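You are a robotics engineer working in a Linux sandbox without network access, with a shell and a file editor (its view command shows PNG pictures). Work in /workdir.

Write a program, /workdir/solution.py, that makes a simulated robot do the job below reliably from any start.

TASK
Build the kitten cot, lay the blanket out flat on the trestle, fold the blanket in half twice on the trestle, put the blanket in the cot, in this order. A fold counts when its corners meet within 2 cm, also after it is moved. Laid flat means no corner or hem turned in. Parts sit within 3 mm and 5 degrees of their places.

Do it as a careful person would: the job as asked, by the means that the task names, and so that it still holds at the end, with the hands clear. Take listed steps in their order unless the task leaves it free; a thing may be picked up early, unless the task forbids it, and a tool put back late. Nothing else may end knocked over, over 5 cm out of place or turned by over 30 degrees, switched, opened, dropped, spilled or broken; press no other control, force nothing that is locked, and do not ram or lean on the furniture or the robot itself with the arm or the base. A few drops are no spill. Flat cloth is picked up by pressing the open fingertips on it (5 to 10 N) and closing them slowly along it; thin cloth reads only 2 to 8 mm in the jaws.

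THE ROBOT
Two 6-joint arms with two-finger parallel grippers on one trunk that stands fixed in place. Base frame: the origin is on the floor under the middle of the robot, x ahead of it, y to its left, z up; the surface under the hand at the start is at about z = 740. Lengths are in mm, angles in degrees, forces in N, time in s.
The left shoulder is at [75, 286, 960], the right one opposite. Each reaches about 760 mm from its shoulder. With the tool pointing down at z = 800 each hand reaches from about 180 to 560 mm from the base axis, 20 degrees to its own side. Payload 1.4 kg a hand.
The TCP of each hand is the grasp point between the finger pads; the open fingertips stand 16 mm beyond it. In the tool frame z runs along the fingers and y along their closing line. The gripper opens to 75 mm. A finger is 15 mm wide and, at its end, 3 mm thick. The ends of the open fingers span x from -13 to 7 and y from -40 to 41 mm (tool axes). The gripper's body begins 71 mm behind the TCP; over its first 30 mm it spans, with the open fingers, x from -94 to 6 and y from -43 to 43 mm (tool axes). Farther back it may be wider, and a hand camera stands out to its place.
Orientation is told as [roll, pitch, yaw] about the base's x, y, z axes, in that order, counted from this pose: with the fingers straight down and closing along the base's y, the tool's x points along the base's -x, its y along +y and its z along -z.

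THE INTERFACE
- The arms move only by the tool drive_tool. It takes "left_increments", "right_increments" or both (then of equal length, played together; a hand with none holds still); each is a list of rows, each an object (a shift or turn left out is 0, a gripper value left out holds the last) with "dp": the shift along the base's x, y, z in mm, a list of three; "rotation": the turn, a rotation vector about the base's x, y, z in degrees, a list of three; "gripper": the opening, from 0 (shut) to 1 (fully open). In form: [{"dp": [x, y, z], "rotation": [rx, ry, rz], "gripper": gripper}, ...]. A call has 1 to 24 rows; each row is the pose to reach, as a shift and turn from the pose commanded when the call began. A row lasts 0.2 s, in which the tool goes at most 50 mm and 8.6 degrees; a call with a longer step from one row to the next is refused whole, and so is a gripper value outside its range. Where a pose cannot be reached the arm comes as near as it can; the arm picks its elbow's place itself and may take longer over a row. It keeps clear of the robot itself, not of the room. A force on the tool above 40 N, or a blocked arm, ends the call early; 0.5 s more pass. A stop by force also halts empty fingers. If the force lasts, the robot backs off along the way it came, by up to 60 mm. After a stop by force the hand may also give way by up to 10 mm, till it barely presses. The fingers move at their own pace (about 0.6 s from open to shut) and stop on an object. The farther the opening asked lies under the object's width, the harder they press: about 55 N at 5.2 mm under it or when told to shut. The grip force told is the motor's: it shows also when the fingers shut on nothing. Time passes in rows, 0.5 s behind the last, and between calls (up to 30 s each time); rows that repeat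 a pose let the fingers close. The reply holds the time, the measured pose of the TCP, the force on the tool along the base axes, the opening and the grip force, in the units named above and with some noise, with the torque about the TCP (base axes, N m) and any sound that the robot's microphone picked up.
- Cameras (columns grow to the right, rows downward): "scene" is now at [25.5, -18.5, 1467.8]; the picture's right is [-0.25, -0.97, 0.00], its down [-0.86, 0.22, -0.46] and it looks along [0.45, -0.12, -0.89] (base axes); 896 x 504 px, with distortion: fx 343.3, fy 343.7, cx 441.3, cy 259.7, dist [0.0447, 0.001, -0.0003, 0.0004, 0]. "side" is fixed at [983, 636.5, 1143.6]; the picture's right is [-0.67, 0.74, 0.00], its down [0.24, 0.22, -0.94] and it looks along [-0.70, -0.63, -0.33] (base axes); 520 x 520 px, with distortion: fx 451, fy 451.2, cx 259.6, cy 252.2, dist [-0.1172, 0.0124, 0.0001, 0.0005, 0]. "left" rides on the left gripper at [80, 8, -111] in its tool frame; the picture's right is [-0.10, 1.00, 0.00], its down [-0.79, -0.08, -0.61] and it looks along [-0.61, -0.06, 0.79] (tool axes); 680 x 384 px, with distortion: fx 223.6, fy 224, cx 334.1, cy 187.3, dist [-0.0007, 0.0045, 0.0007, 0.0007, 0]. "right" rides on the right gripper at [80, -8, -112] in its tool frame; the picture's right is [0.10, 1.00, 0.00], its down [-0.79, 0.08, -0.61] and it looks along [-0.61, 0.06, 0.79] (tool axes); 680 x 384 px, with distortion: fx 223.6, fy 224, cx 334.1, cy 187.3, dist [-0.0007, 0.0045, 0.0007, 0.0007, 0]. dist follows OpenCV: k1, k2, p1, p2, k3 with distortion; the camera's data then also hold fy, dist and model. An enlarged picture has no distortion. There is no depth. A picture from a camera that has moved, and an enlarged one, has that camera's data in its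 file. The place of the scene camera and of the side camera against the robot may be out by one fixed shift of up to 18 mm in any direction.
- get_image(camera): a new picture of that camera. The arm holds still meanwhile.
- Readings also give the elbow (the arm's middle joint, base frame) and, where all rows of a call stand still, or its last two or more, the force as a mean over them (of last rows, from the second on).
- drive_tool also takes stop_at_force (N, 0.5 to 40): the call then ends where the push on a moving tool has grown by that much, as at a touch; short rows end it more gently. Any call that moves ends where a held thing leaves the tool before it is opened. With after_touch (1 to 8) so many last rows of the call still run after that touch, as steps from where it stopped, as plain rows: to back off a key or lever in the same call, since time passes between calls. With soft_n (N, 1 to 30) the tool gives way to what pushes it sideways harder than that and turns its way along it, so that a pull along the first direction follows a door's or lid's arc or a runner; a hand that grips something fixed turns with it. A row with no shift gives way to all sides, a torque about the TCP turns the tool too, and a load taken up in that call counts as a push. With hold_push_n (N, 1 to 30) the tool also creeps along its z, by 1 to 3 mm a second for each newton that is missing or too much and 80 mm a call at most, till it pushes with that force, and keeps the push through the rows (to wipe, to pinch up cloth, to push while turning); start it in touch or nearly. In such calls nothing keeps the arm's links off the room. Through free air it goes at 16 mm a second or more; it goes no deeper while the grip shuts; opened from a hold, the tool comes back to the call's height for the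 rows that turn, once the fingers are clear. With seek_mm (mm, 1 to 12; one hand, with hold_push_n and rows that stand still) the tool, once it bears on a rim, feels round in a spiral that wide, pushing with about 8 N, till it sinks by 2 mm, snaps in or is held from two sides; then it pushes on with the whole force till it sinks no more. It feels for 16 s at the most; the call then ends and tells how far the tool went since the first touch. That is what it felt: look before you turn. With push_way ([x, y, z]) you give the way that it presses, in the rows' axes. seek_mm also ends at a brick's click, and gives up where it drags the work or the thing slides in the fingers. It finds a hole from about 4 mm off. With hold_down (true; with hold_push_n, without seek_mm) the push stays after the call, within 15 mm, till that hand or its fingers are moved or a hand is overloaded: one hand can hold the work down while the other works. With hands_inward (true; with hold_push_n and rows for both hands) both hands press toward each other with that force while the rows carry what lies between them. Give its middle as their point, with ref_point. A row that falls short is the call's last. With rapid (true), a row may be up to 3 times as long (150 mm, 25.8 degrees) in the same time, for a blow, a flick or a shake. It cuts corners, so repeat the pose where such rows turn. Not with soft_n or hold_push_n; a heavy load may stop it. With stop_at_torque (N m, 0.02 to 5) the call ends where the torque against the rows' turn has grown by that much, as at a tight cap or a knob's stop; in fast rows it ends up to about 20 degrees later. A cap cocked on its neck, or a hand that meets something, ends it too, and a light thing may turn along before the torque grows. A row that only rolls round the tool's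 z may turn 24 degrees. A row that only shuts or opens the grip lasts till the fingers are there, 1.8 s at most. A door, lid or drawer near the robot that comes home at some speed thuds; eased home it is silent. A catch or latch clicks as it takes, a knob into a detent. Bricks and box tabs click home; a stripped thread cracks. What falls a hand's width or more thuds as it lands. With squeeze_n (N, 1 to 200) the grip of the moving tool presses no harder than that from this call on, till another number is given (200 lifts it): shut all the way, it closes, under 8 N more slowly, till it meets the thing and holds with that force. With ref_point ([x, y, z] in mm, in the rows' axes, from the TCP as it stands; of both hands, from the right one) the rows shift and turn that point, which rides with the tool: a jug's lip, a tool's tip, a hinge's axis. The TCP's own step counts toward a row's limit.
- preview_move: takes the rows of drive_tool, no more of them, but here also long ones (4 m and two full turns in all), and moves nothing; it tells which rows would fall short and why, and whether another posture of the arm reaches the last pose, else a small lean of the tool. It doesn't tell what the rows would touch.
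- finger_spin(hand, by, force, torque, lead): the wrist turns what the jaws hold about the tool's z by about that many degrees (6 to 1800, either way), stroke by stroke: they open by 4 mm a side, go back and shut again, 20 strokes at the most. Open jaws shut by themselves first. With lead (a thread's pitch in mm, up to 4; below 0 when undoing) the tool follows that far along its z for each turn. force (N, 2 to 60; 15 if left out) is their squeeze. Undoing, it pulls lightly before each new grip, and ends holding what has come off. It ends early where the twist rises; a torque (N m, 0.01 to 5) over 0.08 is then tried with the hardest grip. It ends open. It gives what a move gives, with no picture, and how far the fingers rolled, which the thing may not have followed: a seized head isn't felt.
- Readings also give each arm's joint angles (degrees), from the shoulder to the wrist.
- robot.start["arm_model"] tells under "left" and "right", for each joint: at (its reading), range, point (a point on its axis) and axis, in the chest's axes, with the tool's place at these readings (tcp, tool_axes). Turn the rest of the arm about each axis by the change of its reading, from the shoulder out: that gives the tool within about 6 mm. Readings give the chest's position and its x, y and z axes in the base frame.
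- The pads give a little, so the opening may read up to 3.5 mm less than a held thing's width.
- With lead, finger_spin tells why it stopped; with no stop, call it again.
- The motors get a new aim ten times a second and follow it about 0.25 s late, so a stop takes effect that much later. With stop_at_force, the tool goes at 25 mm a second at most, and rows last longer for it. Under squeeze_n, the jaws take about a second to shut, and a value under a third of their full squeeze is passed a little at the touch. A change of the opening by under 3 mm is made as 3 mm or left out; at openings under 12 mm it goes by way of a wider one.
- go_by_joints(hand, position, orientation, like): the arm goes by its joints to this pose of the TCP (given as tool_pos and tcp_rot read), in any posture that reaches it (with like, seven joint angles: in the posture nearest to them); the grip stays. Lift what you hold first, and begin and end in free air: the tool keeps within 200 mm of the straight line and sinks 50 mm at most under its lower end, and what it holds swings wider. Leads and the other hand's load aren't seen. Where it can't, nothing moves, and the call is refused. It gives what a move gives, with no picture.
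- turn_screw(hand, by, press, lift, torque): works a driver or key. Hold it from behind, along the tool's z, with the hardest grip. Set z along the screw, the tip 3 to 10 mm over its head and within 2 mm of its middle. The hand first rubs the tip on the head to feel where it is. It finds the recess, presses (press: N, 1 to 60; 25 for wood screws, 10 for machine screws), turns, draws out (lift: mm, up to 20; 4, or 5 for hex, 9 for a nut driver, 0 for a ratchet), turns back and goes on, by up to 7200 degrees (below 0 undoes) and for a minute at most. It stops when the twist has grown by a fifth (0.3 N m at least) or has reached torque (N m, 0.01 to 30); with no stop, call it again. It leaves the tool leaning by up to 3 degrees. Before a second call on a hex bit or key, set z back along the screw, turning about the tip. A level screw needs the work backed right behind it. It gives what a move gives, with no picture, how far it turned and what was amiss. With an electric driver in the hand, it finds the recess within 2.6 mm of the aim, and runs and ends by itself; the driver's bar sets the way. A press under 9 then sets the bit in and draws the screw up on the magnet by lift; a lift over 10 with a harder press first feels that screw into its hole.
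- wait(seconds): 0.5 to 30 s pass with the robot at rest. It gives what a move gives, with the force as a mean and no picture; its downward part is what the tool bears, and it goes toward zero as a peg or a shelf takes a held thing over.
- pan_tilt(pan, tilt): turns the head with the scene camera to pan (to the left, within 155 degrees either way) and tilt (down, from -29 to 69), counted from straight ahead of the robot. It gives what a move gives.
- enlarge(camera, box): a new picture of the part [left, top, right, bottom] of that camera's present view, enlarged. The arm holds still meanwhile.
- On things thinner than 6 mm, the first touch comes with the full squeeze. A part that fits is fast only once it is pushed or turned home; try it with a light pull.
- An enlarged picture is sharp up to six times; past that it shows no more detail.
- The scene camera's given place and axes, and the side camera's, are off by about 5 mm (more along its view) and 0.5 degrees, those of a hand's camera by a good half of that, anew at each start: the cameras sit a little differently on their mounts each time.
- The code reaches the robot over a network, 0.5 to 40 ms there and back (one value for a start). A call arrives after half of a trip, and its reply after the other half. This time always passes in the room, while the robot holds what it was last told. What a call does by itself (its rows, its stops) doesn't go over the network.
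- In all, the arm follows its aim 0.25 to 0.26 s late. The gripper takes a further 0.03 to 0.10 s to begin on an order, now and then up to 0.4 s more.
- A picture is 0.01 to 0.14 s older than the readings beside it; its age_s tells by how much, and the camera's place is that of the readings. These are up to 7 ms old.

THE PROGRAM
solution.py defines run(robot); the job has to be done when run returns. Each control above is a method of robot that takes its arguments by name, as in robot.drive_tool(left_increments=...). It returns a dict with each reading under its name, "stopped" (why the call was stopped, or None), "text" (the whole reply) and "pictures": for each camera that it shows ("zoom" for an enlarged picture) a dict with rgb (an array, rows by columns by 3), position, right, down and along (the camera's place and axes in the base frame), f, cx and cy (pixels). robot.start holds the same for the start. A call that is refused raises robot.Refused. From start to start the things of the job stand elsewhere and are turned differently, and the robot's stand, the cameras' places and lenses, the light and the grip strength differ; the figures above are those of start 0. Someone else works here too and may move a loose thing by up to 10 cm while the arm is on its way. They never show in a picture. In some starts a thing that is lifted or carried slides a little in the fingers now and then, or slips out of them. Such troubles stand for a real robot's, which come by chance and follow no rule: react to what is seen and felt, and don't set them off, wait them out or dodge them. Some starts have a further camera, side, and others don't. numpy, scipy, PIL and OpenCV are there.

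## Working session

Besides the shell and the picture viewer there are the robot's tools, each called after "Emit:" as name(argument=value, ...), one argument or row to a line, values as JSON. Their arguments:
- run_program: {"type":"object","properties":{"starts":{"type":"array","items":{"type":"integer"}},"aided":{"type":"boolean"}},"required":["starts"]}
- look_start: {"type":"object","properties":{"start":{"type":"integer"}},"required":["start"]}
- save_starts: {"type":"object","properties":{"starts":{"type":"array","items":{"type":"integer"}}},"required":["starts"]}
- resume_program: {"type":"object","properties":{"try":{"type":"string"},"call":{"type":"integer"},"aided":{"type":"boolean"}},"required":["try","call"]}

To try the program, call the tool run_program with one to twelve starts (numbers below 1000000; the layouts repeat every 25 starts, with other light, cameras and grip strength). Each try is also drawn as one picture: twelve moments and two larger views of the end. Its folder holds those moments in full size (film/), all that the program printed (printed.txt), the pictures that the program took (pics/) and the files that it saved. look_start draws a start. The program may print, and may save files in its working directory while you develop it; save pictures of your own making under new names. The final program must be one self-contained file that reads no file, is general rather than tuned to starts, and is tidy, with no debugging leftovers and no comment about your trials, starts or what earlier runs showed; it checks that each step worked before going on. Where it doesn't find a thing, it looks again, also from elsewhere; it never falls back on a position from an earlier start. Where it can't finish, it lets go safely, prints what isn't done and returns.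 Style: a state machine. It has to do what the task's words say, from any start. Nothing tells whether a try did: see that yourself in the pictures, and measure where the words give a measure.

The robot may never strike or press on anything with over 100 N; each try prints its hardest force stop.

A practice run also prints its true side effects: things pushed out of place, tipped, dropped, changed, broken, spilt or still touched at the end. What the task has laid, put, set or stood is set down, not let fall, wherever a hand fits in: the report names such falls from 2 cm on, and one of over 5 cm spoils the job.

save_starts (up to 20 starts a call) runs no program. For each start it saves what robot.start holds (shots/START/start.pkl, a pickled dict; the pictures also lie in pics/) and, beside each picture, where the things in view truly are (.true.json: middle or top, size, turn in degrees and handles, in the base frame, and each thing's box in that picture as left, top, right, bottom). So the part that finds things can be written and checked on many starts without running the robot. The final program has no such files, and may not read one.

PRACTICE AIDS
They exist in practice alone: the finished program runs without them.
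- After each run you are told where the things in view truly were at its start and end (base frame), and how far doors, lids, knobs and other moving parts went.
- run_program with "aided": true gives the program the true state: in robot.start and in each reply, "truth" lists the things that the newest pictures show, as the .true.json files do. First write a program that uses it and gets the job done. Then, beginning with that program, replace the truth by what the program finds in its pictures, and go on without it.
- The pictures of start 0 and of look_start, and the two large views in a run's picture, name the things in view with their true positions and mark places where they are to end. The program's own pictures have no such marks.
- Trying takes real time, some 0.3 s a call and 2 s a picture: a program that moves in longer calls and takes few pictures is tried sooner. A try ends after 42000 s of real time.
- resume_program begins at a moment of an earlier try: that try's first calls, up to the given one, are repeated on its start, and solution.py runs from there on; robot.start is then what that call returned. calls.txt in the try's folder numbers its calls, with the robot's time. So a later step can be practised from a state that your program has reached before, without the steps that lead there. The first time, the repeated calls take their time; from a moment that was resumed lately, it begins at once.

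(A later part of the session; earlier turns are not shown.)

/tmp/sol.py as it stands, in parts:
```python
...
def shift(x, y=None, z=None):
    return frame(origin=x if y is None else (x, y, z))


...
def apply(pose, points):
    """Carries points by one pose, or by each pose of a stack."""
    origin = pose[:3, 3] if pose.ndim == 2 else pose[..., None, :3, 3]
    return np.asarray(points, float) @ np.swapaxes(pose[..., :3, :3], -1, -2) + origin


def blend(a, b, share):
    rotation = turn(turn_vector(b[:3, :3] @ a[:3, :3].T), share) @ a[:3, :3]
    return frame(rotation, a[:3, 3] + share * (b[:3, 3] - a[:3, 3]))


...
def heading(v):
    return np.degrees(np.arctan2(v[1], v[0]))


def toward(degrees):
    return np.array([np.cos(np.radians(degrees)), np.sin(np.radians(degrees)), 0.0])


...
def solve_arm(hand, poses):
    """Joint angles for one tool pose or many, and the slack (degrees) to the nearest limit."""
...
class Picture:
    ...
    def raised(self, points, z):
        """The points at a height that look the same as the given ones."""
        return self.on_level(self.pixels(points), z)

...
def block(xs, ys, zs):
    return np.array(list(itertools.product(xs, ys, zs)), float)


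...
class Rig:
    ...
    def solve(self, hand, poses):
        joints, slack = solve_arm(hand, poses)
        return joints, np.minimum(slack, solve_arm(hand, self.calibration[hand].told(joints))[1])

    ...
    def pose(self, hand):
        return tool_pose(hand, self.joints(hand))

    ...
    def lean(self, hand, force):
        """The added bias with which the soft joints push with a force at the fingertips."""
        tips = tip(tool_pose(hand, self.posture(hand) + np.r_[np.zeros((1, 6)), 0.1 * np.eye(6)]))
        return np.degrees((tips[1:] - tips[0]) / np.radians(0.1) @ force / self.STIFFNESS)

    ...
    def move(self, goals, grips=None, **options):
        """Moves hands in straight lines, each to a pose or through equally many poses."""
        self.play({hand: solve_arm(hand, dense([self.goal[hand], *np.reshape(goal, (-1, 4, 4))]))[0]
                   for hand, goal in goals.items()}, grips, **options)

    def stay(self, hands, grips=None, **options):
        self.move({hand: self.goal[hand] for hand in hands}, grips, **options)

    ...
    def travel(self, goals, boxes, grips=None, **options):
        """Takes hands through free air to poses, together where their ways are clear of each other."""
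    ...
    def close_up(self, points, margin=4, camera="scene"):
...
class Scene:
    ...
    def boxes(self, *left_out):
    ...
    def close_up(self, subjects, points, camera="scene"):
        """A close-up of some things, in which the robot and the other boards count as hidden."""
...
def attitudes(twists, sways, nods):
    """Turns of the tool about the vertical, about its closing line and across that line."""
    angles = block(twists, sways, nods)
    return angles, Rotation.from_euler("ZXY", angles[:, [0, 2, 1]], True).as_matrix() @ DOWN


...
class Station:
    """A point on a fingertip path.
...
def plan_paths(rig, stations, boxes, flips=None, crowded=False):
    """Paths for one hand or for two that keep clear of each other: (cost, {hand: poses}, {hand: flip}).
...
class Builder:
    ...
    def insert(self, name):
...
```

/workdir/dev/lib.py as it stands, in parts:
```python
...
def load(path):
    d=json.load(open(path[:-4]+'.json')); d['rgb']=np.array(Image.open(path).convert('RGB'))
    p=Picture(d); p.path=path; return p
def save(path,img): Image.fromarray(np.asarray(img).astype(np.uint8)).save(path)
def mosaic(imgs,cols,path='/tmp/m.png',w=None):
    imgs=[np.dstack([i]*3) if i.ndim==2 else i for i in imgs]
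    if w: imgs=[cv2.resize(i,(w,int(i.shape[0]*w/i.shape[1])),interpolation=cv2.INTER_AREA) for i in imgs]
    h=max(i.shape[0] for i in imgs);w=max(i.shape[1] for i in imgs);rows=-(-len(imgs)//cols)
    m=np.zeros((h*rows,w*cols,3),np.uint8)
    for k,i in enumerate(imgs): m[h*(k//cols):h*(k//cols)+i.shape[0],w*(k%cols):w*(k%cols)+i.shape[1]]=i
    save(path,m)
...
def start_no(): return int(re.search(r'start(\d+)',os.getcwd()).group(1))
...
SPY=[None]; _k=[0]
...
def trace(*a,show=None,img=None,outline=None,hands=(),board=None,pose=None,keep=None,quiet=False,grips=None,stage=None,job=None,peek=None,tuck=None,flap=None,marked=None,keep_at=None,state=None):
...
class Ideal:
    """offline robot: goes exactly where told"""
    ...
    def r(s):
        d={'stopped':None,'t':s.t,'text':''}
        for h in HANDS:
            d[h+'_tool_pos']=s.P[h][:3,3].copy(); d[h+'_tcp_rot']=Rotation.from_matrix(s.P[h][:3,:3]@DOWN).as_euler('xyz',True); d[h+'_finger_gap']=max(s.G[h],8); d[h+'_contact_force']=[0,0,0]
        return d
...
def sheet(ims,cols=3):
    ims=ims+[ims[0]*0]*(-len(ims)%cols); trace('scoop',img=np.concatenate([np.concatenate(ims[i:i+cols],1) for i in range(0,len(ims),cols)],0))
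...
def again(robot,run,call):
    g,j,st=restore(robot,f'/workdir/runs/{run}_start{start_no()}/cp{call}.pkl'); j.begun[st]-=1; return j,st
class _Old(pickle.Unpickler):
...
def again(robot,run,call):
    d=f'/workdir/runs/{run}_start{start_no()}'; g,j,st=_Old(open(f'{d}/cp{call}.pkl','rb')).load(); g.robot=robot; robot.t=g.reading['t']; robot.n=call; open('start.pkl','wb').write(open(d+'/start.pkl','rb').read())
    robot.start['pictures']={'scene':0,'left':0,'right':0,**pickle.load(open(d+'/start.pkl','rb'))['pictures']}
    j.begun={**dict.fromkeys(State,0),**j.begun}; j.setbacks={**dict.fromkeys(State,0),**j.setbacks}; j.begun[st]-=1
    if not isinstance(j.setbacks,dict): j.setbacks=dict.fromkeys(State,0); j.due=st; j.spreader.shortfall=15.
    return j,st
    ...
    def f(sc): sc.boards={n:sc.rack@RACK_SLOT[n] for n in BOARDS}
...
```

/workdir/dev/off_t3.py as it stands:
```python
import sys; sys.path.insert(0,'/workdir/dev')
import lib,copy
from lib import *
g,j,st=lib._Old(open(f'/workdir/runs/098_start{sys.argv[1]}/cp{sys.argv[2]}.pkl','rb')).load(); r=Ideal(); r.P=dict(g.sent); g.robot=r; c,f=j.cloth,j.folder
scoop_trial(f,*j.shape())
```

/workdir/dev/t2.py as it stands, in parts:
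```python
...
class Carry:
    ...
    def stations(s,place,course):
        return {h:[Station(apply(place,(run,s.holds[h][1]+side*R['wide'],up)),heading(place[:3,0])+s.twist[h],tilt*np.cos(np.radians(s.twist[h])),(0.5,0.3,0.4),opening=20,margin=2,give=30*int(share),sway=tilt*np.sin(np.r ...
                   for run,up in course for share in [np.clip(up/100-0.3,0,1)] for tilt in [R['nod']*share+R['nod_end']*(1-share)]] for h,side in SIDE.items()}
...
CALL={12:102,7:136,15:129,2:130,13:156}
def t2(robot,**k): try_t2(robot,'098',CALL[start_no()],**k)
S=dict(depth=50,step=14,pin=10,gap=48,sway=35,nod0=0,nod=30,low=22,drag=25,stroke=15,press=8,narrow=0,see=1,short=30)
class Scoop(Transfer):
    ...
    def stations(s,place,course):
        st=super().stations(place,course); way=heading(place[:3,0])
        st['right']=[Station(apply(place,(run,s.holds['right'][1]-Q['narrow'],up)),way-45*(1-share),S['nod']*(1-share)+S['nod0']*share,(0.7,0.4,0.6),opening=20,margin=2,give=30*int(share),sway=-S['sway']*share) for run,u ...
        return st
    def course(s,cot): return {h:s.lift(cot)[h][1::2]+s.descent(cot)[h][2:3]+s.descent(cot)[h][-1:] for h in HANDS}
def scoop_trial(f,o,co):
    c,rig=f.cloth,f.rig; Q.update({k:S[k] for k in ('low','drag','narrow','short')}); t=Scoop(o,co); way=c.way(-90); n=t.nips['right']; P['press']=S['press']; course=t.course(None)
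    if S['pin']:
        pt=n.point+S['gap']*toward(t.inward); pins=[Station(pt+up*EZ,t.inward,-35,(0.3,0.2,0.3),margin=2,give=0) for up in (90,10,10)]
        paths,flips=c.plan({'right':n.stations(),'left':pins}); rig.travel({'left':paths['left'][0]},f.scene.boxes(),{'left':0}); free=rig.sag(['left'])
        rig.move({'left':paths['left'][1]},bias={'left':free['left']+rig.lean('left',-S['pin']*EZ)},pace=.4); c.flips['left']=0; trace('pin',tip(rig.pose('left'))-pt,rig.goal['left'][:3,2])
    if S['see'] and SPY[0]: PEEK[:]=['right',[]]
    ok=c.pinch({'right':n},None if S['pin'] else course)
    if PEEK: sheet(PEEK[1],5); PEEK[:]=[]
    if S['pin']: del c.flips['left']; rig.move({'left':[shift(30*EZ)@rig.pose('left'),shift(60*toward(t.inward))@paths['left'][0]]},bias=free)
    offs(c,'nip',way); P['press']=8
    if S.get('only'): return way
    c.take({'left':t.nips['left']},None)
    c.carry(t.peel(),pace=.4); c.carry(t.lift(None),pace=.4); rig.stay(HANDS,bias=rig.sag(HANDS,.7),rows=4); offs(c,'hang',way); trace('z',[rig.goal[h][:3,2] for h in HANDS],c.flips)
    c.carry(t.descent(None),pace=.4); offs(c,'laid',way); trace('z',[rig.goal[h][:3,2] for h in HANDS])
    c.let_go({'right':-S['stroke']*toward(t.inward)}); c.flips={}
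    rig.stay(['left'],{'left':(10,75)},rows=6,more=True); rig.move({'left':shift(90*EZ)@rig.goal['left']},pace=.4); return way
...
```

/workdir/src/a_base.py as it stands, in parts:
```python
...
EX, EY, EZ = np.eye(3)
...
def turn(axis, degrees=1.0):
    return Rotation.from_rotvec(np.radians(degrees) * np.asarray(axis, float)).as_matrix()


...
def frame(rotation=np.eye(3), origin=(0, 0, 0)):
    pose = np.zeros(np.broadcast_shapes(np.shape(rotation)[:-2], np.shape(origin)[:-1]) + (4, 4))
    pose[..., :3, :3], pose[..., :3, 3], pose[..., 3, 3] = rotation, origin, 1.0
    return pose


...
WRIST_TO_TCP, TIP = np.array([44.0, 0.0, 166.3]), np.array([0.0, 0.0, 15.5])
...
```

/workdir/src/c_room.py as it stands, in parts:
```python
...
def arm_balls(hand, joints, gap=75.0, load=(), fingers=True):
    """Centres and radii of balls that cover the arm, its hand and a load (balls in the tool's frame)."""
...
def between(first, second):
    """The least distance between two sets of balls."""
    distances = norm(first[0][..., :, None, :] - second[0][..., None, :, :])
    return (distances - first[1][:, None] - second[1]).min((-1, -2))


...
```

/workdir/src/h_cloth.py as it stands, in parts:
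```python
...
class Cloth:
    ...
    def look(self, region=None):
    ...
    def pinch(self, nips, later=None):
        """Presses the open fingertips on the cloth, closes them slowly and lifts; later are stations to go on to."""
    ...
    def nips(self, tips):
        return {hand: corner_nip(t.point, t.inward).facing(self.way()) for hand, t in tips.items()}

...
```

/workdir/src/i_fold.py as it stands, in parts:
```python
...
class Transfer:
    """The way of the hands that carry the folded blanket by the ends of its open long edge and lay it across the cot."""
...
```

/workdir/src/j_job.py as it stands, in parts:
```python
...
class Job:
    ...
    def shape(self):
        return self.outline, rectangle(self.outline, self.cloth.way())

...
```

```bash
cd /workdir && sed -n '/^class Outline/,/^class Scene/p' src/e_survey.py; sed -n '/def expect_blanket/,$p' src/e_survey.py | head -150; sed -n '/^class Picture/,/^def /p' src/*.py | head -70
```

```text
class Outline:
    """The blanket's silhouette, laid onto the trestle: points 2 mm apart, counter-clockwise."""

    def __init__(self, picture, on_table, needed=True, level=TABLE_Z + 4):
        self.picture, self.points = picture, np.zeros((0, 3))
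        mask = opened(colour_masks(picture)["cloth"], 3).view(np.uint8)
        mask = cv2.morphologyEx(mask, cv2.MORPH_CLOSE, np.ones((3, 3), np.uint8))
        rims = [picture.on_level(rim[:, 0], level) for rim in
                cv2.findContours(mask, cv2.RETR_EXTERNAL, cv2.CHAIN_APPROX_NONE)[0] if len(rim) > 60]
        rims = [rim for rim in rims if on_table(rim).mean() > 0.5 and abs(enclosed(rim)) > 8000]
        if rims:
            rim = max(rims, key=lambda rim: abs(enclosed(rim)))
            rim = ndimage.gaussian_filter1d(rim if enclosed(rim) > 0 else rim[::-1], 1.5, axis=0, mode="wrap")
            rim = np.r_[rim, rim[:1]]
            run = np.r_[0, np.cumsum(norm(np.diff(rim, axis=0)))]
            self.points = np.stack([np.interp(np.arange(0, run[-1] - 1, 2.0), run, c) for c in rim.T], 1)
            self.area = enclosed(self.points)
            self.outward = np.cross(unit(np.roll(self.points, -3, 0) - np.roll(self.points, 3, 0)), EZ)
        elif needed:
            raise Unseen("the blanket is not in sight")

    def tips(self):
        """The points where the outline sticks out, the most corner-like first."""
        points, tips = self.points, []
        bend = turning(points, 12)
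        for index in np.flatnonzero((bend == ndimage.maximum_filter1d(bend, 21, mode="wrap")) & (bend > 35)):
            near = (index + np.arange(-4, 5)) % len(points)
            tips.append(Tip(points, near[np.argmax(turning(points, 4)[near])]))
        return sorted(tips, key=lambda tip: -tip.score)

    def follow(self, old, part, guess):
        """The slide, near a guess, that lays a part of an older outline onto this one where it borders on the trestle."""
        bare = sample(colour_masks(self.picture)["green"].astype(np.float32), self.picture.pixels(self.points + 6 * self.outward)) > 0.5
        for reach in (60, 40, 25, 15, 8, 4, 3, 3):
            points, outward = apply(guess, old.points[part]), old.outward[part] @ guess[:3, :3].T
            offsets, middle = self.points - points[:, None], points.mean(0)
            faces = bare & (np.abs(np.cross(offsets, outward[:, None])[..., 2]) < 1.3) & (outward @ self.outward.T > 0.85)
            misses = np.where(faces, (offsets * outward[:, None]).sum(-1), 1e6)
            misses = misses[np.arange(len(points)), np.abs(misses).argmin(1)]
            slopes = np.c_[outward[:, :2], np.radians(np.cross(points - middle, outward)[:, 2])]
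            weighted = slopes.T / (1 + (misses / reach) ** 2) ** 2
            x, y, angle = np.linalg.solve(weighted @ slopes + np.eye(3), weighted @ misses)
            guess = shift(middle + (x, y, 0)) @ frame(turn(EZ, angle)) @ shift(-middle) @ guess
        trace("follow", apply(guess, old.points[part].mean(0)) - old.points[part].mean(0), heading(guess[:3, 0]), np.linalg.eigvalsh(weighted @ slopes))
        if np.linalg.eigvalsh(weighted @ slopes)[0] < 4:
            raise Unseen("too little of the blanket's hem is in sight")
        return guess

    def hem(self, corner, goal):
        """For what share of 30 cm a hem can be followed from a corner toward a point, on the trestle or on other layers."""
        along, runs = unit(at_height(goal - corner, 0)), np.arange(30, 330, 5)
        red = np.log(cv2.GaussianBlur(self.picture.rgb[..., 0], (0, 0), 1.2) + 5)
        strip = sample(red, self.picture.pixels(corner + runs[:, None, None] * along + np.arange(-122, 123)[:, None] * np.cross(EZ, along)))
        steps = ndimage.maximum_filter1d(np.clip(np.abs(strip[:, 4:] - strip[:, :-4]) / 0.03 - 1, 0, 1), 7, 1)
        slants, bows = block(np.arange(-80, 81, 2), np.arange(-80, 81, 8), [0]).T[:2, :, None]
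        return steps[np.arange(len(runs)), (120 + runs / 330 * (slants + bows * (1 - runs / 330))).astype(int)].mean(1).max()


class Tip:
    """A point of an outline, with the two edges that meet there and how much it looks like a true corner."""

    def __init__(self, points, index):
        self.index, self.point = index, points[index]
        arms = [points[(index + way * np.arange(2, 16)) % len(points)] for way in (1, -1)]
        self.edges = unit([arm[-4:].mean(0) - arm[:4].mean(0) for arm in arms])
        self.inward = heading(self.edges.sum(0))
        self.angle = np.degrees(np.arccos(self.edges[0] @ self.edges[1]))
        self.bow = max(np.abs(np.cross(edge, arm - arm.mean(0))[:, 2]).max() for edge, arm in zip(self.edges, arms))
        self.score = np.exp(-((self.angle - 88) / 22) ** 2 - (self.bow / 1.5) ** 2)


def turning(points, span):
    """By how many degrees a closed line turns left over a span of points on either side."""
    before, after = points - np.roll(points, span, 0), np.roll(points, -span, 0) - points
    return np.degrees(np.arctan2(np.cross(before, after)[:, 2], (before * after).sum(1)))


def enclosed(points):
    return np.cross(points, np.roll(points, -1, 0))[:, 2].sum() / 2


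class Scene:
    def expect_blanket(self, points):
        centre, size, angle = cv2.minAreaRect(np.asarray(points)[:, :2].astype(np.float32))
        self.heap = (frame(turn(EZ, angle), at_height(centre, TABLE_Z)),
                     block(*[(-s / 2, s / 2) for s in size], (0, 75)))

    def on_table(self, points, inset=0.0):
        return (np.abs(apply(inverse(self.table), points)[..., :2]) < self.table_size / 2 - inset).all(-1)

    def survey(self):
        self.balance_colours()
        self.rest()
        self.face_table()
        self.find_cot()
        self.level_camera()
        self.find_table(self.rig.view)
        self.find_leaflet()
        self.find_blanket()
        self.seek_rack(list(BOARDS))
        self.rest(which=2)
        self.calibrate()
class Picture:
    """A picture with its camera: maps between pixels and the base frame."""

    def __init__(self, data, gains=(1.0, 1.0, 1.0), correction=np.eye(4)):
        self.rgb = np.asarray(data["rgb"], np.float32) * np.float32(gains)
        axes = Rotation.from_matrix(np.array([data["right"], data["down"], data["along"]]).T)
        self.pose = correction @ frame(axes.as_matrix(), data["position"])
        self.focal = np.array([data["f"], data.get("fy", data["f"])], float)
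        self.middle = np.array([data["cx"], data["cy"]], float)
        self.lens = np.array(data.get("dist", np.zeros(5)), float)
        self.size = np.array(self.rgb.shape[1::-1])
        self.hidden = np.zeros(self.rgb.shape[:2], bool)

    @property
    def eye(self):
        return self.pose[:3, 3]

    def _distort(self, p):
        k1, k2, p1, p2, k3 = self.lens
        x, y = p[..., 0], p[..., 1]
        r2 = x * x + y * y
        gain = 1 + r2 * (k1 + r2 * (k2 + r2 * k3))
        return np.stack([x * gain + 2 * p1 * x * y + p2 * (r2 + 2 * x * x),
                         y * gain + 2 * p2 * x * y + p1 * (r2 + 2 * y * y)], -1)

    def pixels(self, points):
        local = (np.asarray(points, float) - self.eye) @ self.pose[:3, :3]
        flat = local[..., :2] / np.maximum(local[..., 2], 0.2 * norm(local[..., :2]) + 1e-6)[..., None]
        return (self._distort(flat) if self.lens.any() else flat) * self.focal + self.middle

    def rays(self, pixels):
        seen = flat = (np.asarray(pixels, float) - self.middle) / self.focal
        for _ in range(8 if self.lens.any() else 0):
            flat = flat + 0.9 * (seen - self._distort(flat))
        return unit(np.concatenate([flat, np.ones(flat.shape[:-1] + (1,))], -1) @ self.pose[:3, :3].T)

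    def on_level(self, pixels, z):
        rays = self.rays(pixels)
        return self.eye + rays * ((z - self.eye[2]) / np.minimum(rays[..., 2], -1e-3))[..., None]

    def raised(self, points, z):
        """The points at a height that look the same as the given ones."""
        return self.on_level(self.pixels(points), z)

    def shows(self, pixels, margin=0):
        return np.all((pixels >= margin) & (pixels <= self.size - 1 - margin), -1)


def sample(image, pixels):
```

```bash
cd /workdir && sed -n '/^def arm_balls/,/^def sight/p' src/c_room.py; grep -n "HAND_BALLS\|FINGER" src/*.py | head; cat > /tmp/a.py <<'E'
import sys; sys.path.insert(0,'/workdir/dev')
import lib
from lib import *
for s,call in CALL.items():
    g,j,st=lib._Old(open(f'/workdir/runs/098_start{s}/cp{call}.pkl','rb')).load(); r=Ideal(); r.P=dict(g.sent); g.robot=r; c,f=j.cloth,j.folder
    S.update(depth=58,step=16); t=Scoop(*j.shape()); n=t.nips['right']; n.care=(1,3,4); B=j.scene.boxes('table','blanket')
    cost,pa,fl=plan_paths(g,{'right':n.stations()+t.course(None)['right']},B); jr=solve_arm('right',pa['right'][:3])[0]
    print(s,n.point,round(cost,1),fl,pa['right'][1][:3,2],pa['right'][1][:3,0])
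    for gap in (30,42,55):
      for nod in (-20,-35):
        pt=n.point+gap*toward(t.inward); cost,pl,fl=plan_paths(g,{'left':[Station(pt+up*EZ,t.inward,nod,(1,1,2),margin=2,give=0) for up in (90,14)]},B); jl=solve_arm('left',pl['left'][1])[0]
        print('   ',gap,nod,round(cost,1),fl,pl['left'][1][:3,2],between(arm_balls('right',jr,72),arm_balls('left',np.tile(jl,(3,1)),0)))
E
python3 /tmp/a.py
```

```text
def arm_balls(hand, joints, gap=75.0, load=(), fingers=True):
    """Centres and radii of balls that cover the arm, its hand and a load (balls in the tool's frame)."""
    points, pose = arm_points(hand, joints)
    local = np.r_[hand_balls(gap) if fingers else HAND_BALLS, np.reshape(load, (-1, 4))]
    link, share = LINK_BALLS[:, 0].astype(int), LINK_BALLS[:, 1:2]
    spans = np.diff(points, axis=-2)[..., link, :]
    crooks = np.cross(unit(spans), about(2, np.radians(joints[..., :1]))[..., 1])
    centres = points[..., link, :] + share * spans + LINK_BALLS[:, 2:3] * crooks
    return np.concatenate([centres, apply(pose, local[:, :3])], -2), np.r_[LINK_BALLS[:, 3], local[:, 3]]


def clearance(balls, boxes):
    return (boxes.distance(balls[0]) - balls[1]).min(-1)


def between(first, second):
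    """The least distance between two sets of balls."""
    distances = norm(first[0][..., :, None, :] - second[0][..., None, :, :])
    return (distances - first[1][:, None] - second[1]).min((-1, -2))


def sight(eye, points, balls):
src/c_room.py:31:FINGER_BALLS = np.array([(0, 2, 11, 5), (-5, 3, -2, 8), (-5, 6, -24, 11), (-28, 5, -20, 9),
src/c_room.py:33:HAND_BALLS = np.array([(-15, 25, -78, 22), (-15, -25, -78, 22), (-73, 25, -80, 25), (-73, -25, -80, 25),
src/c_room.py:41:    return np.concatenate([HAND_BALLS] + [(FINGER_BALLS + (0, gap / 2, 0, 0)) * (1, s, 1, 1) for s in (-1, 1)])
src/c_room.py:47:    local = np.r_[hand_balls(gap) if fingers else HAND_BALLS, np.reshape(load, (-1, 4))]
src/g_build.py:365:        fingers = hand_balls(75.0)[len(HAND_BALLS):]
12 [490.7 -54.4 740. ] 10.6 {'right': 0} [ 0.   0.2 -1. ] [-1.  -0.3 -0.1]
    30 -20 0.4 {'left': 0} [ 0.2 -0.3 -0.9] [17.7 19.   9. ]
    30 -35 0.1 {'left': 0} [ 0.4 -0.5 -0.8] [35.8 20.  12.5]
    42 -20 0.4 {'left': 0} [ 0.2 -0.3 -0.9] [27.8 31.  21. ]
    42 -35 0.1 {'left': 0} [ 0.4 -0.5 -0.8] [46.6 32.  23.1]
    55 -20 0.4 {'left': 0} [ 0.2 -0.3 -0.9] [39.5 44.  34. ]
    55 -35 0.1 {'left': 0} [ 0.4 -0.5 -0.8] [58.6 45.  35.4]
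7 [488.2 -12.6 740. ] 14.6 {'right': 0} [ 0.1  0.3 -1. ] [-0.9 -0.4 -0.2]
    30 -20 0.4 {'left': 0} [ 0.3 -0.3 -0.9] [16.1 18.8 10. ]
    30 -35 0.2 {'left': 0} [ 0.4 -0.4 -0.8] [35.3 19.9 13.4]
    42 -20 0.4 {'left': 0} [ 0.3 -0.3 -0.9] [26.6 30.8 21.9]
    42 -35 0.2 {'left': 0} [ 0.4 -0.4 -0.8] [46.4 31.9 24.3]
    55 -20 0.4 {'left': 0} [ 0.3 -0.3 -0.9] [38.6 43.8 34.9]
    55 -35 0.2 {'left': 0} [ 0.4 -0.4 -0.8] [58.6 44.9 36.5]
15 [492.2 -40.3 740. ] 11.9 {'right': 0} [ 0.   0.2 -1. ] [-0.9 -0.3 -0.1]
    30 -20 0.4 {'left': 0} [ 0.3 -0.3 -0.9] [17.7 19.   9. ]
    30 -35 0.1 {'left': 0} [ 0.4 -0.5 -0.8] [35.8 20.  12.5]
    42 -20 0.4 {'left': 0} [ 0.3 -0.3 -0.9] [27.8 31.  21. ]
    42 -35 0.1 {'left': 0} [ 0.4 -0.5 -0.8] [46.6 32.  23.1]
    55 -20 0.4 {'left': 0} [ 0.3 -0.3 -0.9] [39.5 44.  34. ]
    55 -35 0.1 {'left': 0} [ 0.4 -0.5 -0.8] [58.6 45.  35.4]
2 [488.3 -57.2 740. ] 13.0 {'right': 0} [ 0.   0.2 -1. ] [-1.  -0.2 -0.1]
    30 -20 0.4 {'left': 0} [ 0.3 -0.3 -0.9] [17.7 19.  10. ]
    30 -35 0.1 {'left': 0} [ 0.4 -0.4 -0.8] [35.8 20.  13.4]
    42 -20 0.4 {'left': 0} [ 0.3 -0.3 -0.9] [27.8 31.  21.9]
    42 -35 0.1 {'left': 0} [ 0.4 -0.4 -0.8] [46.6 32.  24.3]
    55 -20 0.4 {'left': 0} [ 0.3 -0.3 -0.9] [39.5 44.  34.9]
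    55 -35 0.1 {'left': 0} [ 0.4 -0.4 -0.8] [58.6 45.  36.5]
13 [472. -19. 740.] 10.6 {'right': 0} [-0.   0.2 -1. ] [-0.9 -0.4 -0.1]
    30 -20 0.4 {'left': 0} [ 0.3 -0.3 -0.9] [17.7 19.   9. ]
    30 -35 0.2 {'left': 0} [ 0.4 -0.4 -0.8] [35.8 20.  12.5]
    42 -20 0.4 {'left': 0} [ 0.3 -0.3 -0.9] [27.8 31.  21. ]
    42 -35 0.2 {'left': 0} [ 0.4 -0.4 -0.8] [46.6 32.  23.1]
    55 -20 0.4 {'left': 0} [ 0.3 -0.3 -0.9] [39.5 44.  34. ]
    55 -35 0.2 {'left': 0} [ 0.4 -0.4 -0.8] [58.6 45.  35.4]
```

```bash
cd /workdir && sed -n 78,96p src/a_base.py; cat > /tmp/a.py <<'E'
import sys; sys.path.insert(0,'/workdir/dev')
import lib
from lib import *
for s,call in list(CALL.items())[:2]:
    g,j,st=lib._Old(open(f'/workdir/runs/098_start{s}/cp{call}.pkl','rb')).load(); r=Ideal(); r.P=dict(g.sent); g.robot=r; c,f=j.cloth,j.folder
    S.update(depth=58,step=16); t=Scoop(*j.shape()); n=t.nips['right']; print(j.shape()[1],j.scene.cot[:3,3],t.inward)
    for dx in (0,-40,-80):
      for cl in (t.inward,t.inward-20):
        o=[]
        for nod in (13,25,38):
            R=turn(EZ,cl-90)@attitudes([0],[0],[nod])[1][0]; q,sl=g.solve('right',frame(R,n.point+dx*EX+14*EZ-R@TIP)); o+=[q.astype(int),int(sl)]
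        print(dx,int(cl),*o)
E
python3 /tmp/a.py
```

```text
def at_height(point, z):
    return np.array([point[0], point[1], z], float)


# ---------------------------------------------------------------- arm kinematics

DOWN = np.diag([-1.0, 1.0, -1.0])
ARM_BASE = {hand: np.array([60.0, 300.0 * SIDE[hand], 960.0]) for hand in HANDS}
SHOULDER, UPPER_ARM, FOREARM, WRIST = 20.0, 264.0, np.hypot(245.0, 60.0), 74.0
FOREARM_KINK = np.degrees(np.arctan2(60.0, 245.0))
WRIST_TO_TCP, TIP = np.array([44.0, 0.0, 166.3]), np.array([0.0, 0.0, 15.5])
JOINT_RANGE = {
    "left": np.array([[-173, 148], [-88, 118], [2, 175], [-88, 88], [-88, 88], [-118, 118.0]]),
    "right": np.array([[-148, 173], [-88, 118], [2, 175], [-88, 88], [-88, 88], [-118, 118.0]]),
}
MOTOR_RANGE = {hand: limits + [(1, -1), (1, -1), (18, -1), (1, -1), (1, -1), (1, -1)]
               for hand, limits in JOINT_RANGE.items()}
MOST_BIAS = np.array([3.0, 4.0, 4.0, 9.0, 9.0, 12.0])
[[ 329.6  -71.8  740. ]
 [ 529.3 -110.8  740. ]
 [ 561.7  167.9  740. ]
 [ 349.2  184.9  740. ]] [ 480.1 -513.1  740. ] 127.26438476380008
0 127 [26 85 13 83 12 11] -7 [22 86 13 86 24 16] -13 [18 89 13 90 35 22] -22
0 107 [24 77 28 72 12 -7] 2 [20 76 34 68 24 -3] 4 [16 79 33 68 37  0] 3
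-40 127 [28 68 46 66 12  9] 10 [24 75 36 74 24 14] 5 [20 88 13 90 36 21] -3
-40 107 [26 62 59 56 12 -9] 20 [22 62 62 52 24 -5] 23 [18 64 62 51 37  0] 23
-80 127 [30 57 67 55 12  7] 28 [26 61 63 60 24 12] 23 [21 69 54 68 36 19] 16
-80 107 [ 28  53  77  47  12 -11] 38 [24 53 80 43 24 -7] 42 [19 55 80 41 37 -2] 43
[[321.8 -65.7 740. ]
 [533.  -56.2 740. ]
 [524.3 205.7 740. ]
 [312.3 193.6 740. ]] [ 432.5 -564.9  740. ] -222.08672012754803
0 -222 [30 85 13 84 12 17] -19 [27 86 13 88 23 22] -28 [24 89 13 94 34 28] -39
0 -242 [29 85 13 80 12 -1] -11 [25 86 13 80 24  2] -11 [21 88 13 82 37  7] -14
-40 -222 [33 85 13 84 12 15] -2 [29 86 13 88 23 20] -10 [26 89 13 93 34 26] -20
-40 -242 [31 72 39 67 12 -3] 6 [27 73 39 66 24  0] 6 [23 78 34 70 37  5] 4
-80 -222 [35 66 51 64 12 12] 14 [31 72 41 73 23 17] 7 [28 89 13 92 35 24] -4
-80 -242 [33 60 63 55 12 -6] 23 [29 61 64 53 24 -1] 24 [25 64 63 54 37  3] 23
```

```bash
cd /workdir && cat >> dev/t2.py <<'E'
G=dict(depth=58,margin=16,step=16,pin=7,gap=42,drag=(0,0),press=8,sway=0.7,pnod=-30,see=0)
def rel(c,n):
    if SPY[0] is None: return
    C=np.array(SPY[0].T['blanket']['own_corners'],float)[c.ids][[1,0,3,2]]-c.off; return ((C-n.point)@turn(EZ,n.closing)).round().astype(int).tolist()
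def grip_trial(f,o,co):
    c,rig=f.cloth,f.rig; t=Transfer(o,co); way=heading(t.start[:3,0]); inward=way-45; B=f.scene.boxes('table','blanket'); P['press']=G['press']
    def nip(o):
        rim=o.picture.raised(o.points,TABLE_Z+8); corner=rim[np.argmin(rim@toward(inward))]
        return Nip(corner+G['depth']*toward(inward),inward,G['depth']+G['margin'],care=(1,G['sway'],4),step=G['step'])
    n=nip(o); pt=n.point+G['gap']*toward(inward); d=np.r_[G['drag'],0]
    path=c.plan({'left':[Station(p,inward,G['pnod'],(1,1,2),margin=2,give=0) for p in (pt+80*EZ,pt+12*EZ,pt+d+12*EZ,pt+d+100*EZ+60*toward(inward))]})[0]['left']
    rig.travel({'left':path[0]},f.scene.boxes(),{'left':0}); free=rig.sag(['left'])
    rig.move({'left':path[1]},bias={'left':free['left']+rig.lean('left',-G['pin']*EZ)},pace=.4,more=d.any())
    if d.any(): rig.move({'left':path[2]},pace=.3)
    c.flips['left']=0
    if SPY[0]: o=c.look(o.points); trace('pin',tip(rig.pose('left'))-pt-d,rig.goal['left'][:3,2],rel(c,n)); n=nip(o); trace('anew',rel(c,n))
    else: n.point=n.point+d
    plan=c.plan; c.plan=lambda st,fl=None: plan_paths(rig,st,B,fl)[1:]
    if G['see'] and SPY[0]: PEEK[:]=['right',[]]
    ok=c.pinch({'right':n}); del c.plan
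    if PEEK: sheet(PEEK[1],5); PEEK[:]=[]
def t4(robot,**k):
    j,st=again(robot,'098',CALL[start_no()]); G.update(k); grip_trial(j.folder,*j.shape())
E
sed 's/scoop_trial/grip_trial/' dev/off_t3.py > dev/off_t4.py; python3 dev/off_t4.py 12 102
cat > dev/queue.txt <<'E'
t4(robot)
t4(robot,drag=(-70,-20),sway=2)
t4(robot,drag=(-70,-20),sway=2,step=20)
t4(robot,drag=(-70,-20),sway=2,step=12)
E
```

```text
pressed [(array([-22.2, -14.9, -30.5]), array([ 0.1,  0.4, -0.9]))]
pinched [('r', 8, array([-2,  2, 48]))]
```

Emit:
resume_program(
  try="098_start12",
  call=102,
  aided=true,
)

```text
start 12: the program ran to its end; ended at 224 s after 9 calls; force stops 0; side effects: kb blanket is still touched; picture: runs/106_start12/film.png
truly, at the start (base frame, mm): headboard middle [432.0, 232.0, 820.0], turned 12.0 degrees; footboard middle [443.0, 183.0, 781.0], turned 12.0 degrees; blanket middle [467.0, -175.0, 764.0], its own corners [[423.0, -102.0, 755.0], [554.0, -69.0, 751.0], [430.0, -196.0, 776.0], [301.0, -252.0, 743.0]], 22% lying open; trestle top [630.0, -100.0, 740.0], turned -90.0 degrees; cot top [485.0, -520.0, 768.0], turned -90.0 degrees; board rack middle [437.0, 207.0, 753.0], turned 12.0 degrees; kitten cot middle [485.0, -520.0, 782.0], turned -90.0 degrees
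truly, at the end (base frame, mm): headboard middle [430.0, 422.0, 820.0], turned 12.0 degrees; footboard middle [441.0, 374.0, 781.0], turned 12.0 degrees; blanket middle [446.0, 35.0, 753.0], its own corners [[502.0, -82.0, 805.0], [500.0, -70.0, 796.0], [517.0, -90.0, 743.0], [496.0, -65.0, 780.0]], 25% lying open; trestle top [630.0, -100.0, 740.0], turned -90.0 degrees; cot top [485.0, -520.0, 768.0], turned -90.0 degrees; cot leaflet middle [805.0, 35.0, 873.0], turned -85.0 degrees; board rack middle [435.0, 398.0, 753.0], turned 12.0 degrees; kitten cot middle [485.0, -520.0, 782.0], turned -90.0 degrees
```

Emit:
resume_program(
  try="098_start12",
  call=102,
  aided=true,
)

```text
start 12: the program ran to its end; ended at 223 s after 7 calls; force stops 0; side effects: kb blanket is still touched; picture: runs/107_start12/film.png
truly, at the start (base frame, mm): headboard middle [432.0, 232.0, 820.0], turned 12.0 degrees; footboard middle [443.0, 183.0, 781.0], turned 12.0 degrees; blanket middle [467.0, -175.0, 764.0], its own corners [[423.0, -102.0, 755.0], [554.0, -69.0, 751.0], [430.0, -196.0, 776.0], [301.0, -252.0, 743.0]], 22% lying open; trestle top [630.0, -100.0, 740.0], turned -90.0 degrees; cot top [485.0, -520.0, 768.0], turned -90.0 degrees; board rack middle [437.0, 207.0, 753.0], turned 12.0 degrees; kitten cot middle [485.0, -520.0, 782.0], turned -90.0 degrees
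truly, at the end (base frame, mm): headboard middle [430.0, 422.0, 820.0], turned 12.0 degrees; footboard middle [441.0, 374.0, 781.0], turned 12.0 degrees; blanket middle [421.0, 17.0, 752.0], its own corners [[485.0, -138.0, 752.0], [474.0, -110.0, 762.0], [478.0, -121.0, 743.0], [481.0, -128.0, 746.0]], 27% lying open; trestle top [630.0, -100.0, 740.0], turned -90.0 degrees; cot top [485.0, -520.0, 768.0], turned -90.0 degrees; cot leaflet middle [805.0, 35.0, 873.0], turned -85.0 degrees; kitten cot middle [485.0, -520.0, 782.0], turned -90.0 degrees; board rack middle [435.0, 398.0, 753.0], turned 12.0 degrees
```

Emit:
resume_program(
  try="098_start12",
  call=102,
  aided=true,
)

```text
start 12: the program ran to its end; ended at 223 s after 7 calls; force stops 0; side effects: kb blanket is still touched; picture: runs/108_start12/film.png
truly, at the start (base frame, mm): headboard middle [432.0, 232.0, 820.0], turned 12.0 degrees; footboard middle [443.0, 183.0, 781.0], turned 12.0 degrees; blanket middle [467.0, -175.0, 764.0], its own corners [[423.0, -102.0, 755.0], [554.0, -69.0, 751.0], [430.0, -196.0, 776.0], [301.0, -252.0, 743.0]], 22% lying open; trestle top [630.0, -100.0, 740.0], turned -90.0 degrees; cot top [485.0, -520.0, 768.0], turned -90.0 degrees; board rack middle [437.0, 207.0, 753.0], turned 12.0 degrees; kitten cot middle [485.0, -520.0, 782.0], turned -90.0 degrees
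truly, at the end (base frame, mm): headboard middle [430.0, 422.0, 820.0], turned 12.0 degrees; footboard middle [441.0, 374.0, 781.0], turned 12.0 degrees; blanket middle [421.0, 17.0, 752.0], its own corners [[486.0, -138.0, 752.0], [475.0, -109.0, 762.0], [479.0, -120.0, 743.0], [482.0, -127.0, 746.0]], 27% lying open; trestle top [630.0, -100.0, 740.0], turned -90.0 degrees; cot top [485.0, -520.0, 768.0], turned -90.0 degrees; cot leaflet middle [805.0, 35.0, 873.0], turned -85.0 degrees; kitten cot middle [485.0, -520.0, 782.0], turned -90.0 degrees; board rack middle [435.0, 398.0, 753.0], turned 12.0 degrees
```

Emit:
resume_program(
  try="098_start12",
  call=102,
  aided=true,
)

```text
start 12: the program ran to its end; ended at 218 s after 4 calls; force stops 0; side effects: kb blanket is still touched; picture: runs/109_start12/film.png
truly, at the start (base frame, mm): headboard middle [432.0, 232.0, 820.0], turned 12.0 degrees; footboard middle [443.0, 183.0, 781.0], turned 12.0 degrees; blanket middle [467.0, -175.0, 764.0], its own corners [[423.0, -102.0, 755.0], [554.0, -69.0, 751.0], [430.0, -196.0, 776.0], [301.0, -252.0, 743.0]], 22% lying open; trestle top [630.0, -100.0, 740.0], turned -90.0 degrees; cot top [485.0, -520.0, 768.0], turned -90.0 degrees; board rack middle [437.0, 207.0, 753.0], turned 12.0 degrees; kitten cot middle [485.0, -520.0, 782.0], turned -90.0 degrees
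truly, at the end (base frame, mm): headboard middle [430.0, 422.0, 820.0], turned 12.0 degrees; footboard middle [441.0, 374.0, 781.0], turned 12.0 degrees; blanket middle [420.0, 17.0, 752.0], its own corners [[487.0, -133.0, 752.0], [472.0, -106.0, 762.0], [478.0, -117.0, 743.0], [482.0, -124.0, 746.0]], 26% lying open; trestle top [630.0, -100.0, 740.0], turned -90.0 degrees; cot top [485.0, -520.0, 768.0], turned -90.0 degrees; kitten cot middle [485.0, -520.0, 782.0], turned -90.0 degrees; cot leaflet middle [805.0, 35.0, 873.0], turned -85.0 degrees; board rack middle [435.0, 398.0, 753.0], turned 12.0 degrees
```

```bash
cd /workdir && for r in 106 107 108 109; do echo == $r; grep -v '^   #' runs/${r}_start12/log.txt | cut -c1-220; done
```

```text
== 106
BEGIN Mon Jan  4 09:57:32 2027 t4(robot)
[105 t=211.1 r=9] blanket 0.23 TRUE [[528, -108, 752], [512, -83, 763], [518, -93, 743], [522, -99, 746]] 0.26 d001_blanket.jpg
[105 t=211.1 r=9] pin [-13.9  11.9  10.6] [ 0.2 -0.3 -0.9] [[-41, 2, 3], [-49, 3, 6], [-59, 3, 12], [-30, 1, 23]] 
[105 t=211.1 r=9] anew [[-40, 0, 3], [-48, 1, 6], [-58, 1, 12], [-29, -1, 23]] 
[108 t=218.9 r=42] pressed [(array([-1.7, -0.3,  0. ]), array([ 0.1,  0.4, -0.9]))] 
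[111 t=223.5 r=67] pinched [('r', 6.8, array([-3,  0, 40]))] CORNER [[-12, -1, 0], [-18, -1, 15], [-29, 4, 24], [-44, -2, -37]] d002_pinched.jpg
END
== 107
BEGIN Mon Jan  4 09:59:18 2027 t4(robot,drag=(-70,-20),sway=2)
[106 t=217.4 r=24] blanket 0.07 TRUE [[485, -134, 752], [470, -107, 762], [477, -117, 743], [481, -124, 746]] 0.26 d001_blanket.jpg
[106 t=217.4 r=24] pin [14.9  9.5 14.1] [ 0.2 -0.3 -0.9] [[-36, 49, 3], [-44, 50, 6], [-54, 53, 12], [-23, 49, 22]] 
[106 t=217.4 r=24] anew [[-129, -71, 3], [-137, -70, 6], [-147, -67, 12], [-117, -71, 22]] 
[108 t=222.2 r=45] stand left True (np.float64(2.8372521918222215), np.float64(0.3378359171372318)) 
[109 t=223.0 r=48] stand right True (np.float64(0.4582575694955642), np.float64(0.0)) 
EXC Stopped('stopped in row 17 (left hand): the arm was blocked (arm near the other arm); the commanded pose is now the measured one') [('run', 5), ('<module>', 1), ('t4', 108), ('grip_trial', 105), ('pinch', 142), ('mov
== 108
BEGIN Mon Jan  4 10:00:42 2027 t4(robot,drag=(-70,-20),sway=2,step=20)
[106 t=217.5 r=23] blanket 0.07 TRUE [[487, -133, 752], [471, -106, 762], [478, -116, 743], [482, -123, 746]] 0.26 d001_blanket.jpg
[106 t=217.5 r=23] pin [14.7 10.  13.7] [ 0.2 -0.3 -0.9] [[-35, 48, 3], [-43, 49, 6], [-54, 51, 12], [-23, 47, 22]] 
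[106 t=217.5 r=23] anew [[-129, -72, 3], [-137, -71, 6], [-148, -69, 12], [-116, -73, 22]] 
[108 t=222.3 r=48] stand left True (np.float64(1.6999999999999384), np.float64(0.22360677504511364)) 
[109 t=223.1 r=51] stand right True (np.float64(0.44721359549998335), np.float64(0.0)) 
EXC Stopped('stopped in row 17 (left hand): the arm was blocked (arm near the other arm); the commanded pose is now the measured one') [('run', 5), ('<module>', 1), ('t4', 108), ('grip_trial', 105), ('pinch', 142), ('mov
== 109
BEGIN Mon Jan  4 10:02:11 2027 t4(robot,drag=(-70,-20),sway=2,step=12)
[106 t=217.5 r=24] blanket 0.07 TRUE [[487, -133, 752], [472, -106, 762], [478, -117, 743], [482, -124, 746]] 0.26 d001_blanket.jpg
[106 t=217.5 r=24] pin [14.6 10.  13.6] [ 0.2 -0.3 -0.9] [[-36, 49, 3], [-44, 50, 6], [-54, 51, 12], [-24, 47, 22]] 
[106 t=217.5 r=24] anew [[-129, -72, 3], [-137, -71, 6], [-148, -70, 12], [-117, -74, 22]] 
EXC Trouble('no clear way for the arm') [('run', 5), ('<module>', 1), ('t4', 108), ('grip_trial', 105), ('pinch', 140), ('travel', 218)]
```

```bash
cd /workdir && rm -f /tmp/m.png; python3 -c "
import sys; sys.path.insert(0,'dev')
from lib import *
mosaic([np.array(Image.open(f)) for f in ['runs/106_start12/d001_blanket.jpg','runs/107_start12/d001_blanket.jpg','runs/106_start12/d002_pinched.jpg']],3,w=560)
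a=np.array(Image.open('/tmp/m.png')); b=np.array(Image.open('runs/101_start12/d002_scoop.jpg')); b=cv2.resize(b,(1680,b.shape[0]*1680//b.shape[1])); save('/tmp/m.png',np.r_[a,b])"
```

```text
(no output)
```

View /tmp/m.png

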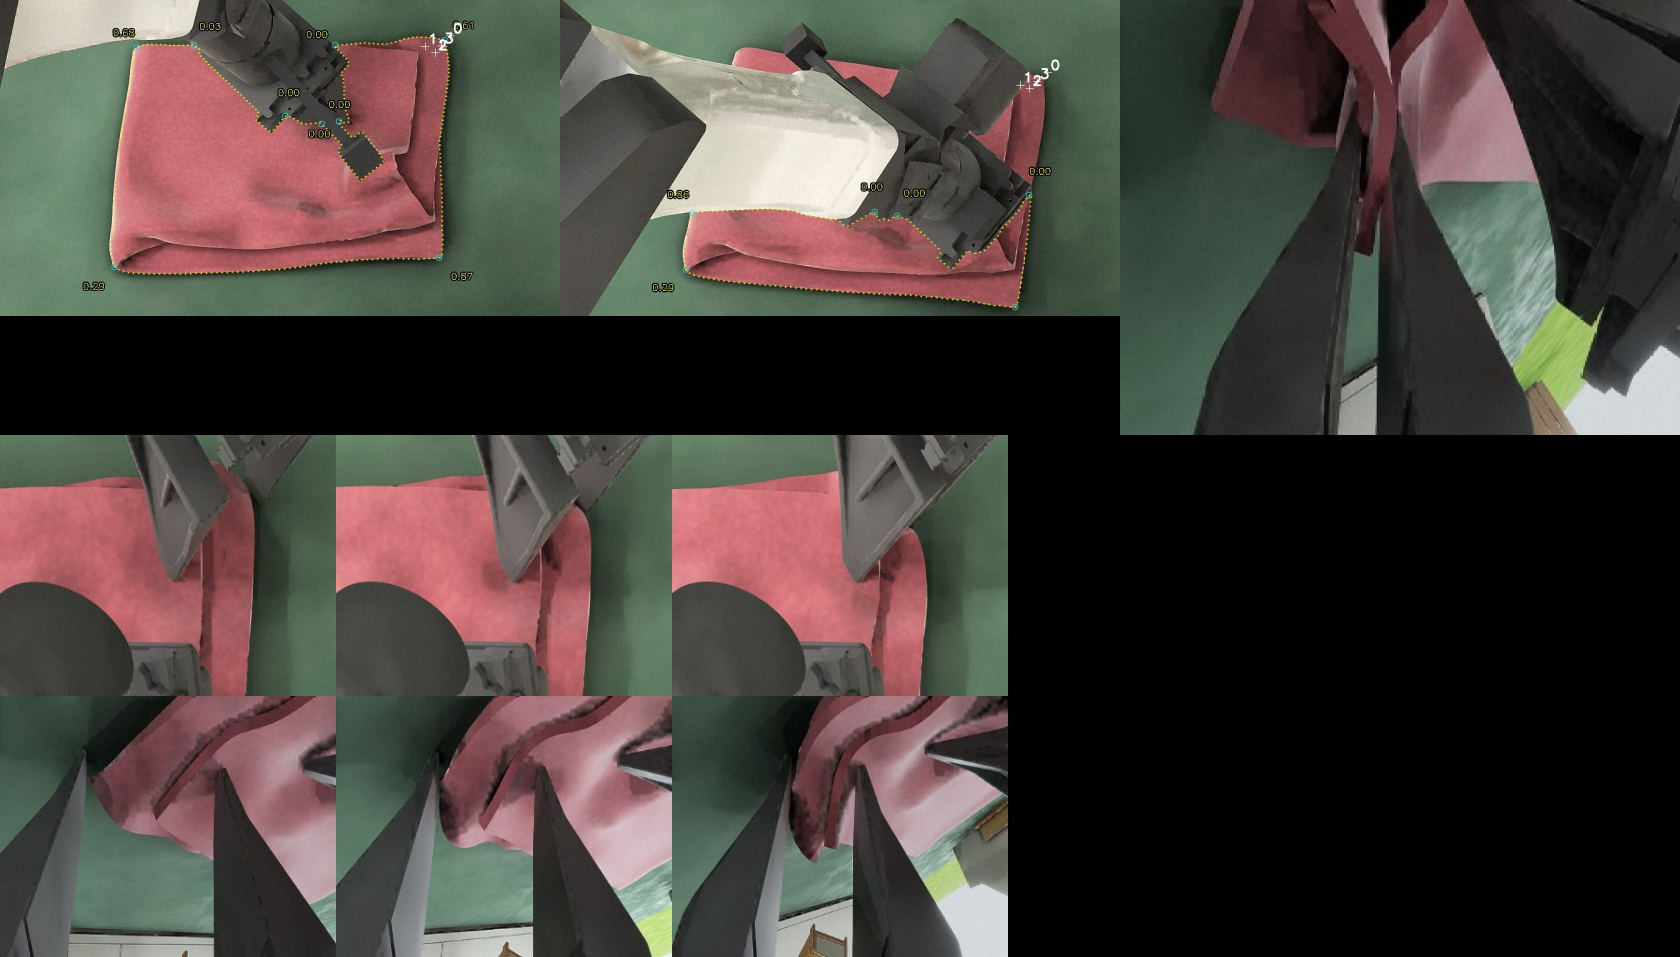

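```bash
cd /workdir && python3 - <<'E'
s=open('dev/t2.py').read()
a=s.index("def grip_trial"); b=s.index("def t4(")
s=s[:a]+'''class Shove(Nip):
    def __init__(s,corner,inward):
        super().__init__(corner+(75-G['margin'])*toward(inward),inward,75,care=(1,G['sway'],4),step=G['step']); s.slide=G['push']*toward(inward); s.up=2+0.8*75*np.sin(np.radians(s.nod(75)))
    def nod(s,opening): return max(super().nod(opening),G['nod'])
    def shutting(s,start,end,share):
        first,now,last=(s.nod(o*s.opening) for o in (1,1-share,0)); pose=blend(start,end,(now-first)/(last-first)); outer=lambda p,o:min(apply(p,TIP+np.outer((-.5,.5),EY)*o),key=lambda q:q@toward(s.closing))
        o=s.opening*(1-share); goal=outer(start,s.opening)+(s.opening*share*G['follow']+G['push']*min(1,share*G['early']))*toward(s.closing)-G['sink']*min(share,.6)*EZ+G['rise']*max(share-.6,0)/.4*EZ
        return shift(goal-outer(pose,o))@pose
G.update(push=15,nod=0,follow=1.0,early=4,sink=3,rise=6,margin=12)
def grip_trial(f,o,co):
    c,rig=f.cloth,f.rig; t=Transfer(o,co); way=heading(t.start[:3,0]); inward=way-45; B=f.scene.boxes('table','blanket'); P['press']=G['press']
    rim=o.picture.raised(o.points,TABLE_Z+8); corner=rim[np.argmin(rim@toward(inward))]
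    n=Shove(corner,inward); pt=n.point+n.slide+G['gap']*toward(inward); d=np.r_[G['drag'],0]
    if G['pin']:
        path=c.plan({'left':[Station(p,inward,G['pnod'],(1,1,2),margin=2,give=0) for p in (pt+80*EZ,pt+40*EZ,pt+12*EZ,pt+d+12*EZ,pt+d+100*EZ+60*toward(inward))]})[0]['left']
        rig.travel({'left':path[0]},f.scene.boxes(),{'left':0},more=True); rig.move({'left':path[1]}); free=rig.sag(['left'])
        rig.move({'left':path[2]},bias=free,pace=.4,more=True); rig.stay(['left'],bias={'left':free['left']+rig.lean('left',-G['pin']*EZ)},rows=2); at=tip(rig.pose('left')); trace('pin',at-pt,rig.goal['left'][:3,2])
        if d.any(): rig.move({'left':path[3]},pace=.3); n=Shove(corner+tip(rig.pose('left'))-at,inward)
        c.flips['left']=0
    if SPY[0]: rig.close_up(n.point+block((-45,55),(-65,65),[15]),0); trace('anew',rel(c,n))
    plan=c.plan; c.plan=lambda st,fl=None: plan_paths(rig,st,B,fl)[1:]
    if G['see'] and SPY[0]: PEEK[:]=['right',[]]
    ok=c.pinch({'right':n}); del c.plan
    if PEEK: sheet(PEEK[1],5); PEEK[:]=[]
'''+s[b:]
open('dev/t2.py','w').write(s)
E
python3 dev/off_t4.py 12 102
cat > dev/queue.txt <<'E'
t4(robot,gap=30,nod=18)
t4(robot,gap=30,nod=18,drag=(-70,0),sway=2)
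t4(robot,gap=30,push=0,margin=7,drag=(-70,0),sway=2)
E
```

```text
pin [-23.6  23.  -20.5] [ 0.2 -0.3 -0.9]
pressed [(array([-22.3, -15.1, -30.4]), array([ 0.2,  0.4, -0.9]))]
pinched [('r', 8, array([-10,  13,  47]))]
```

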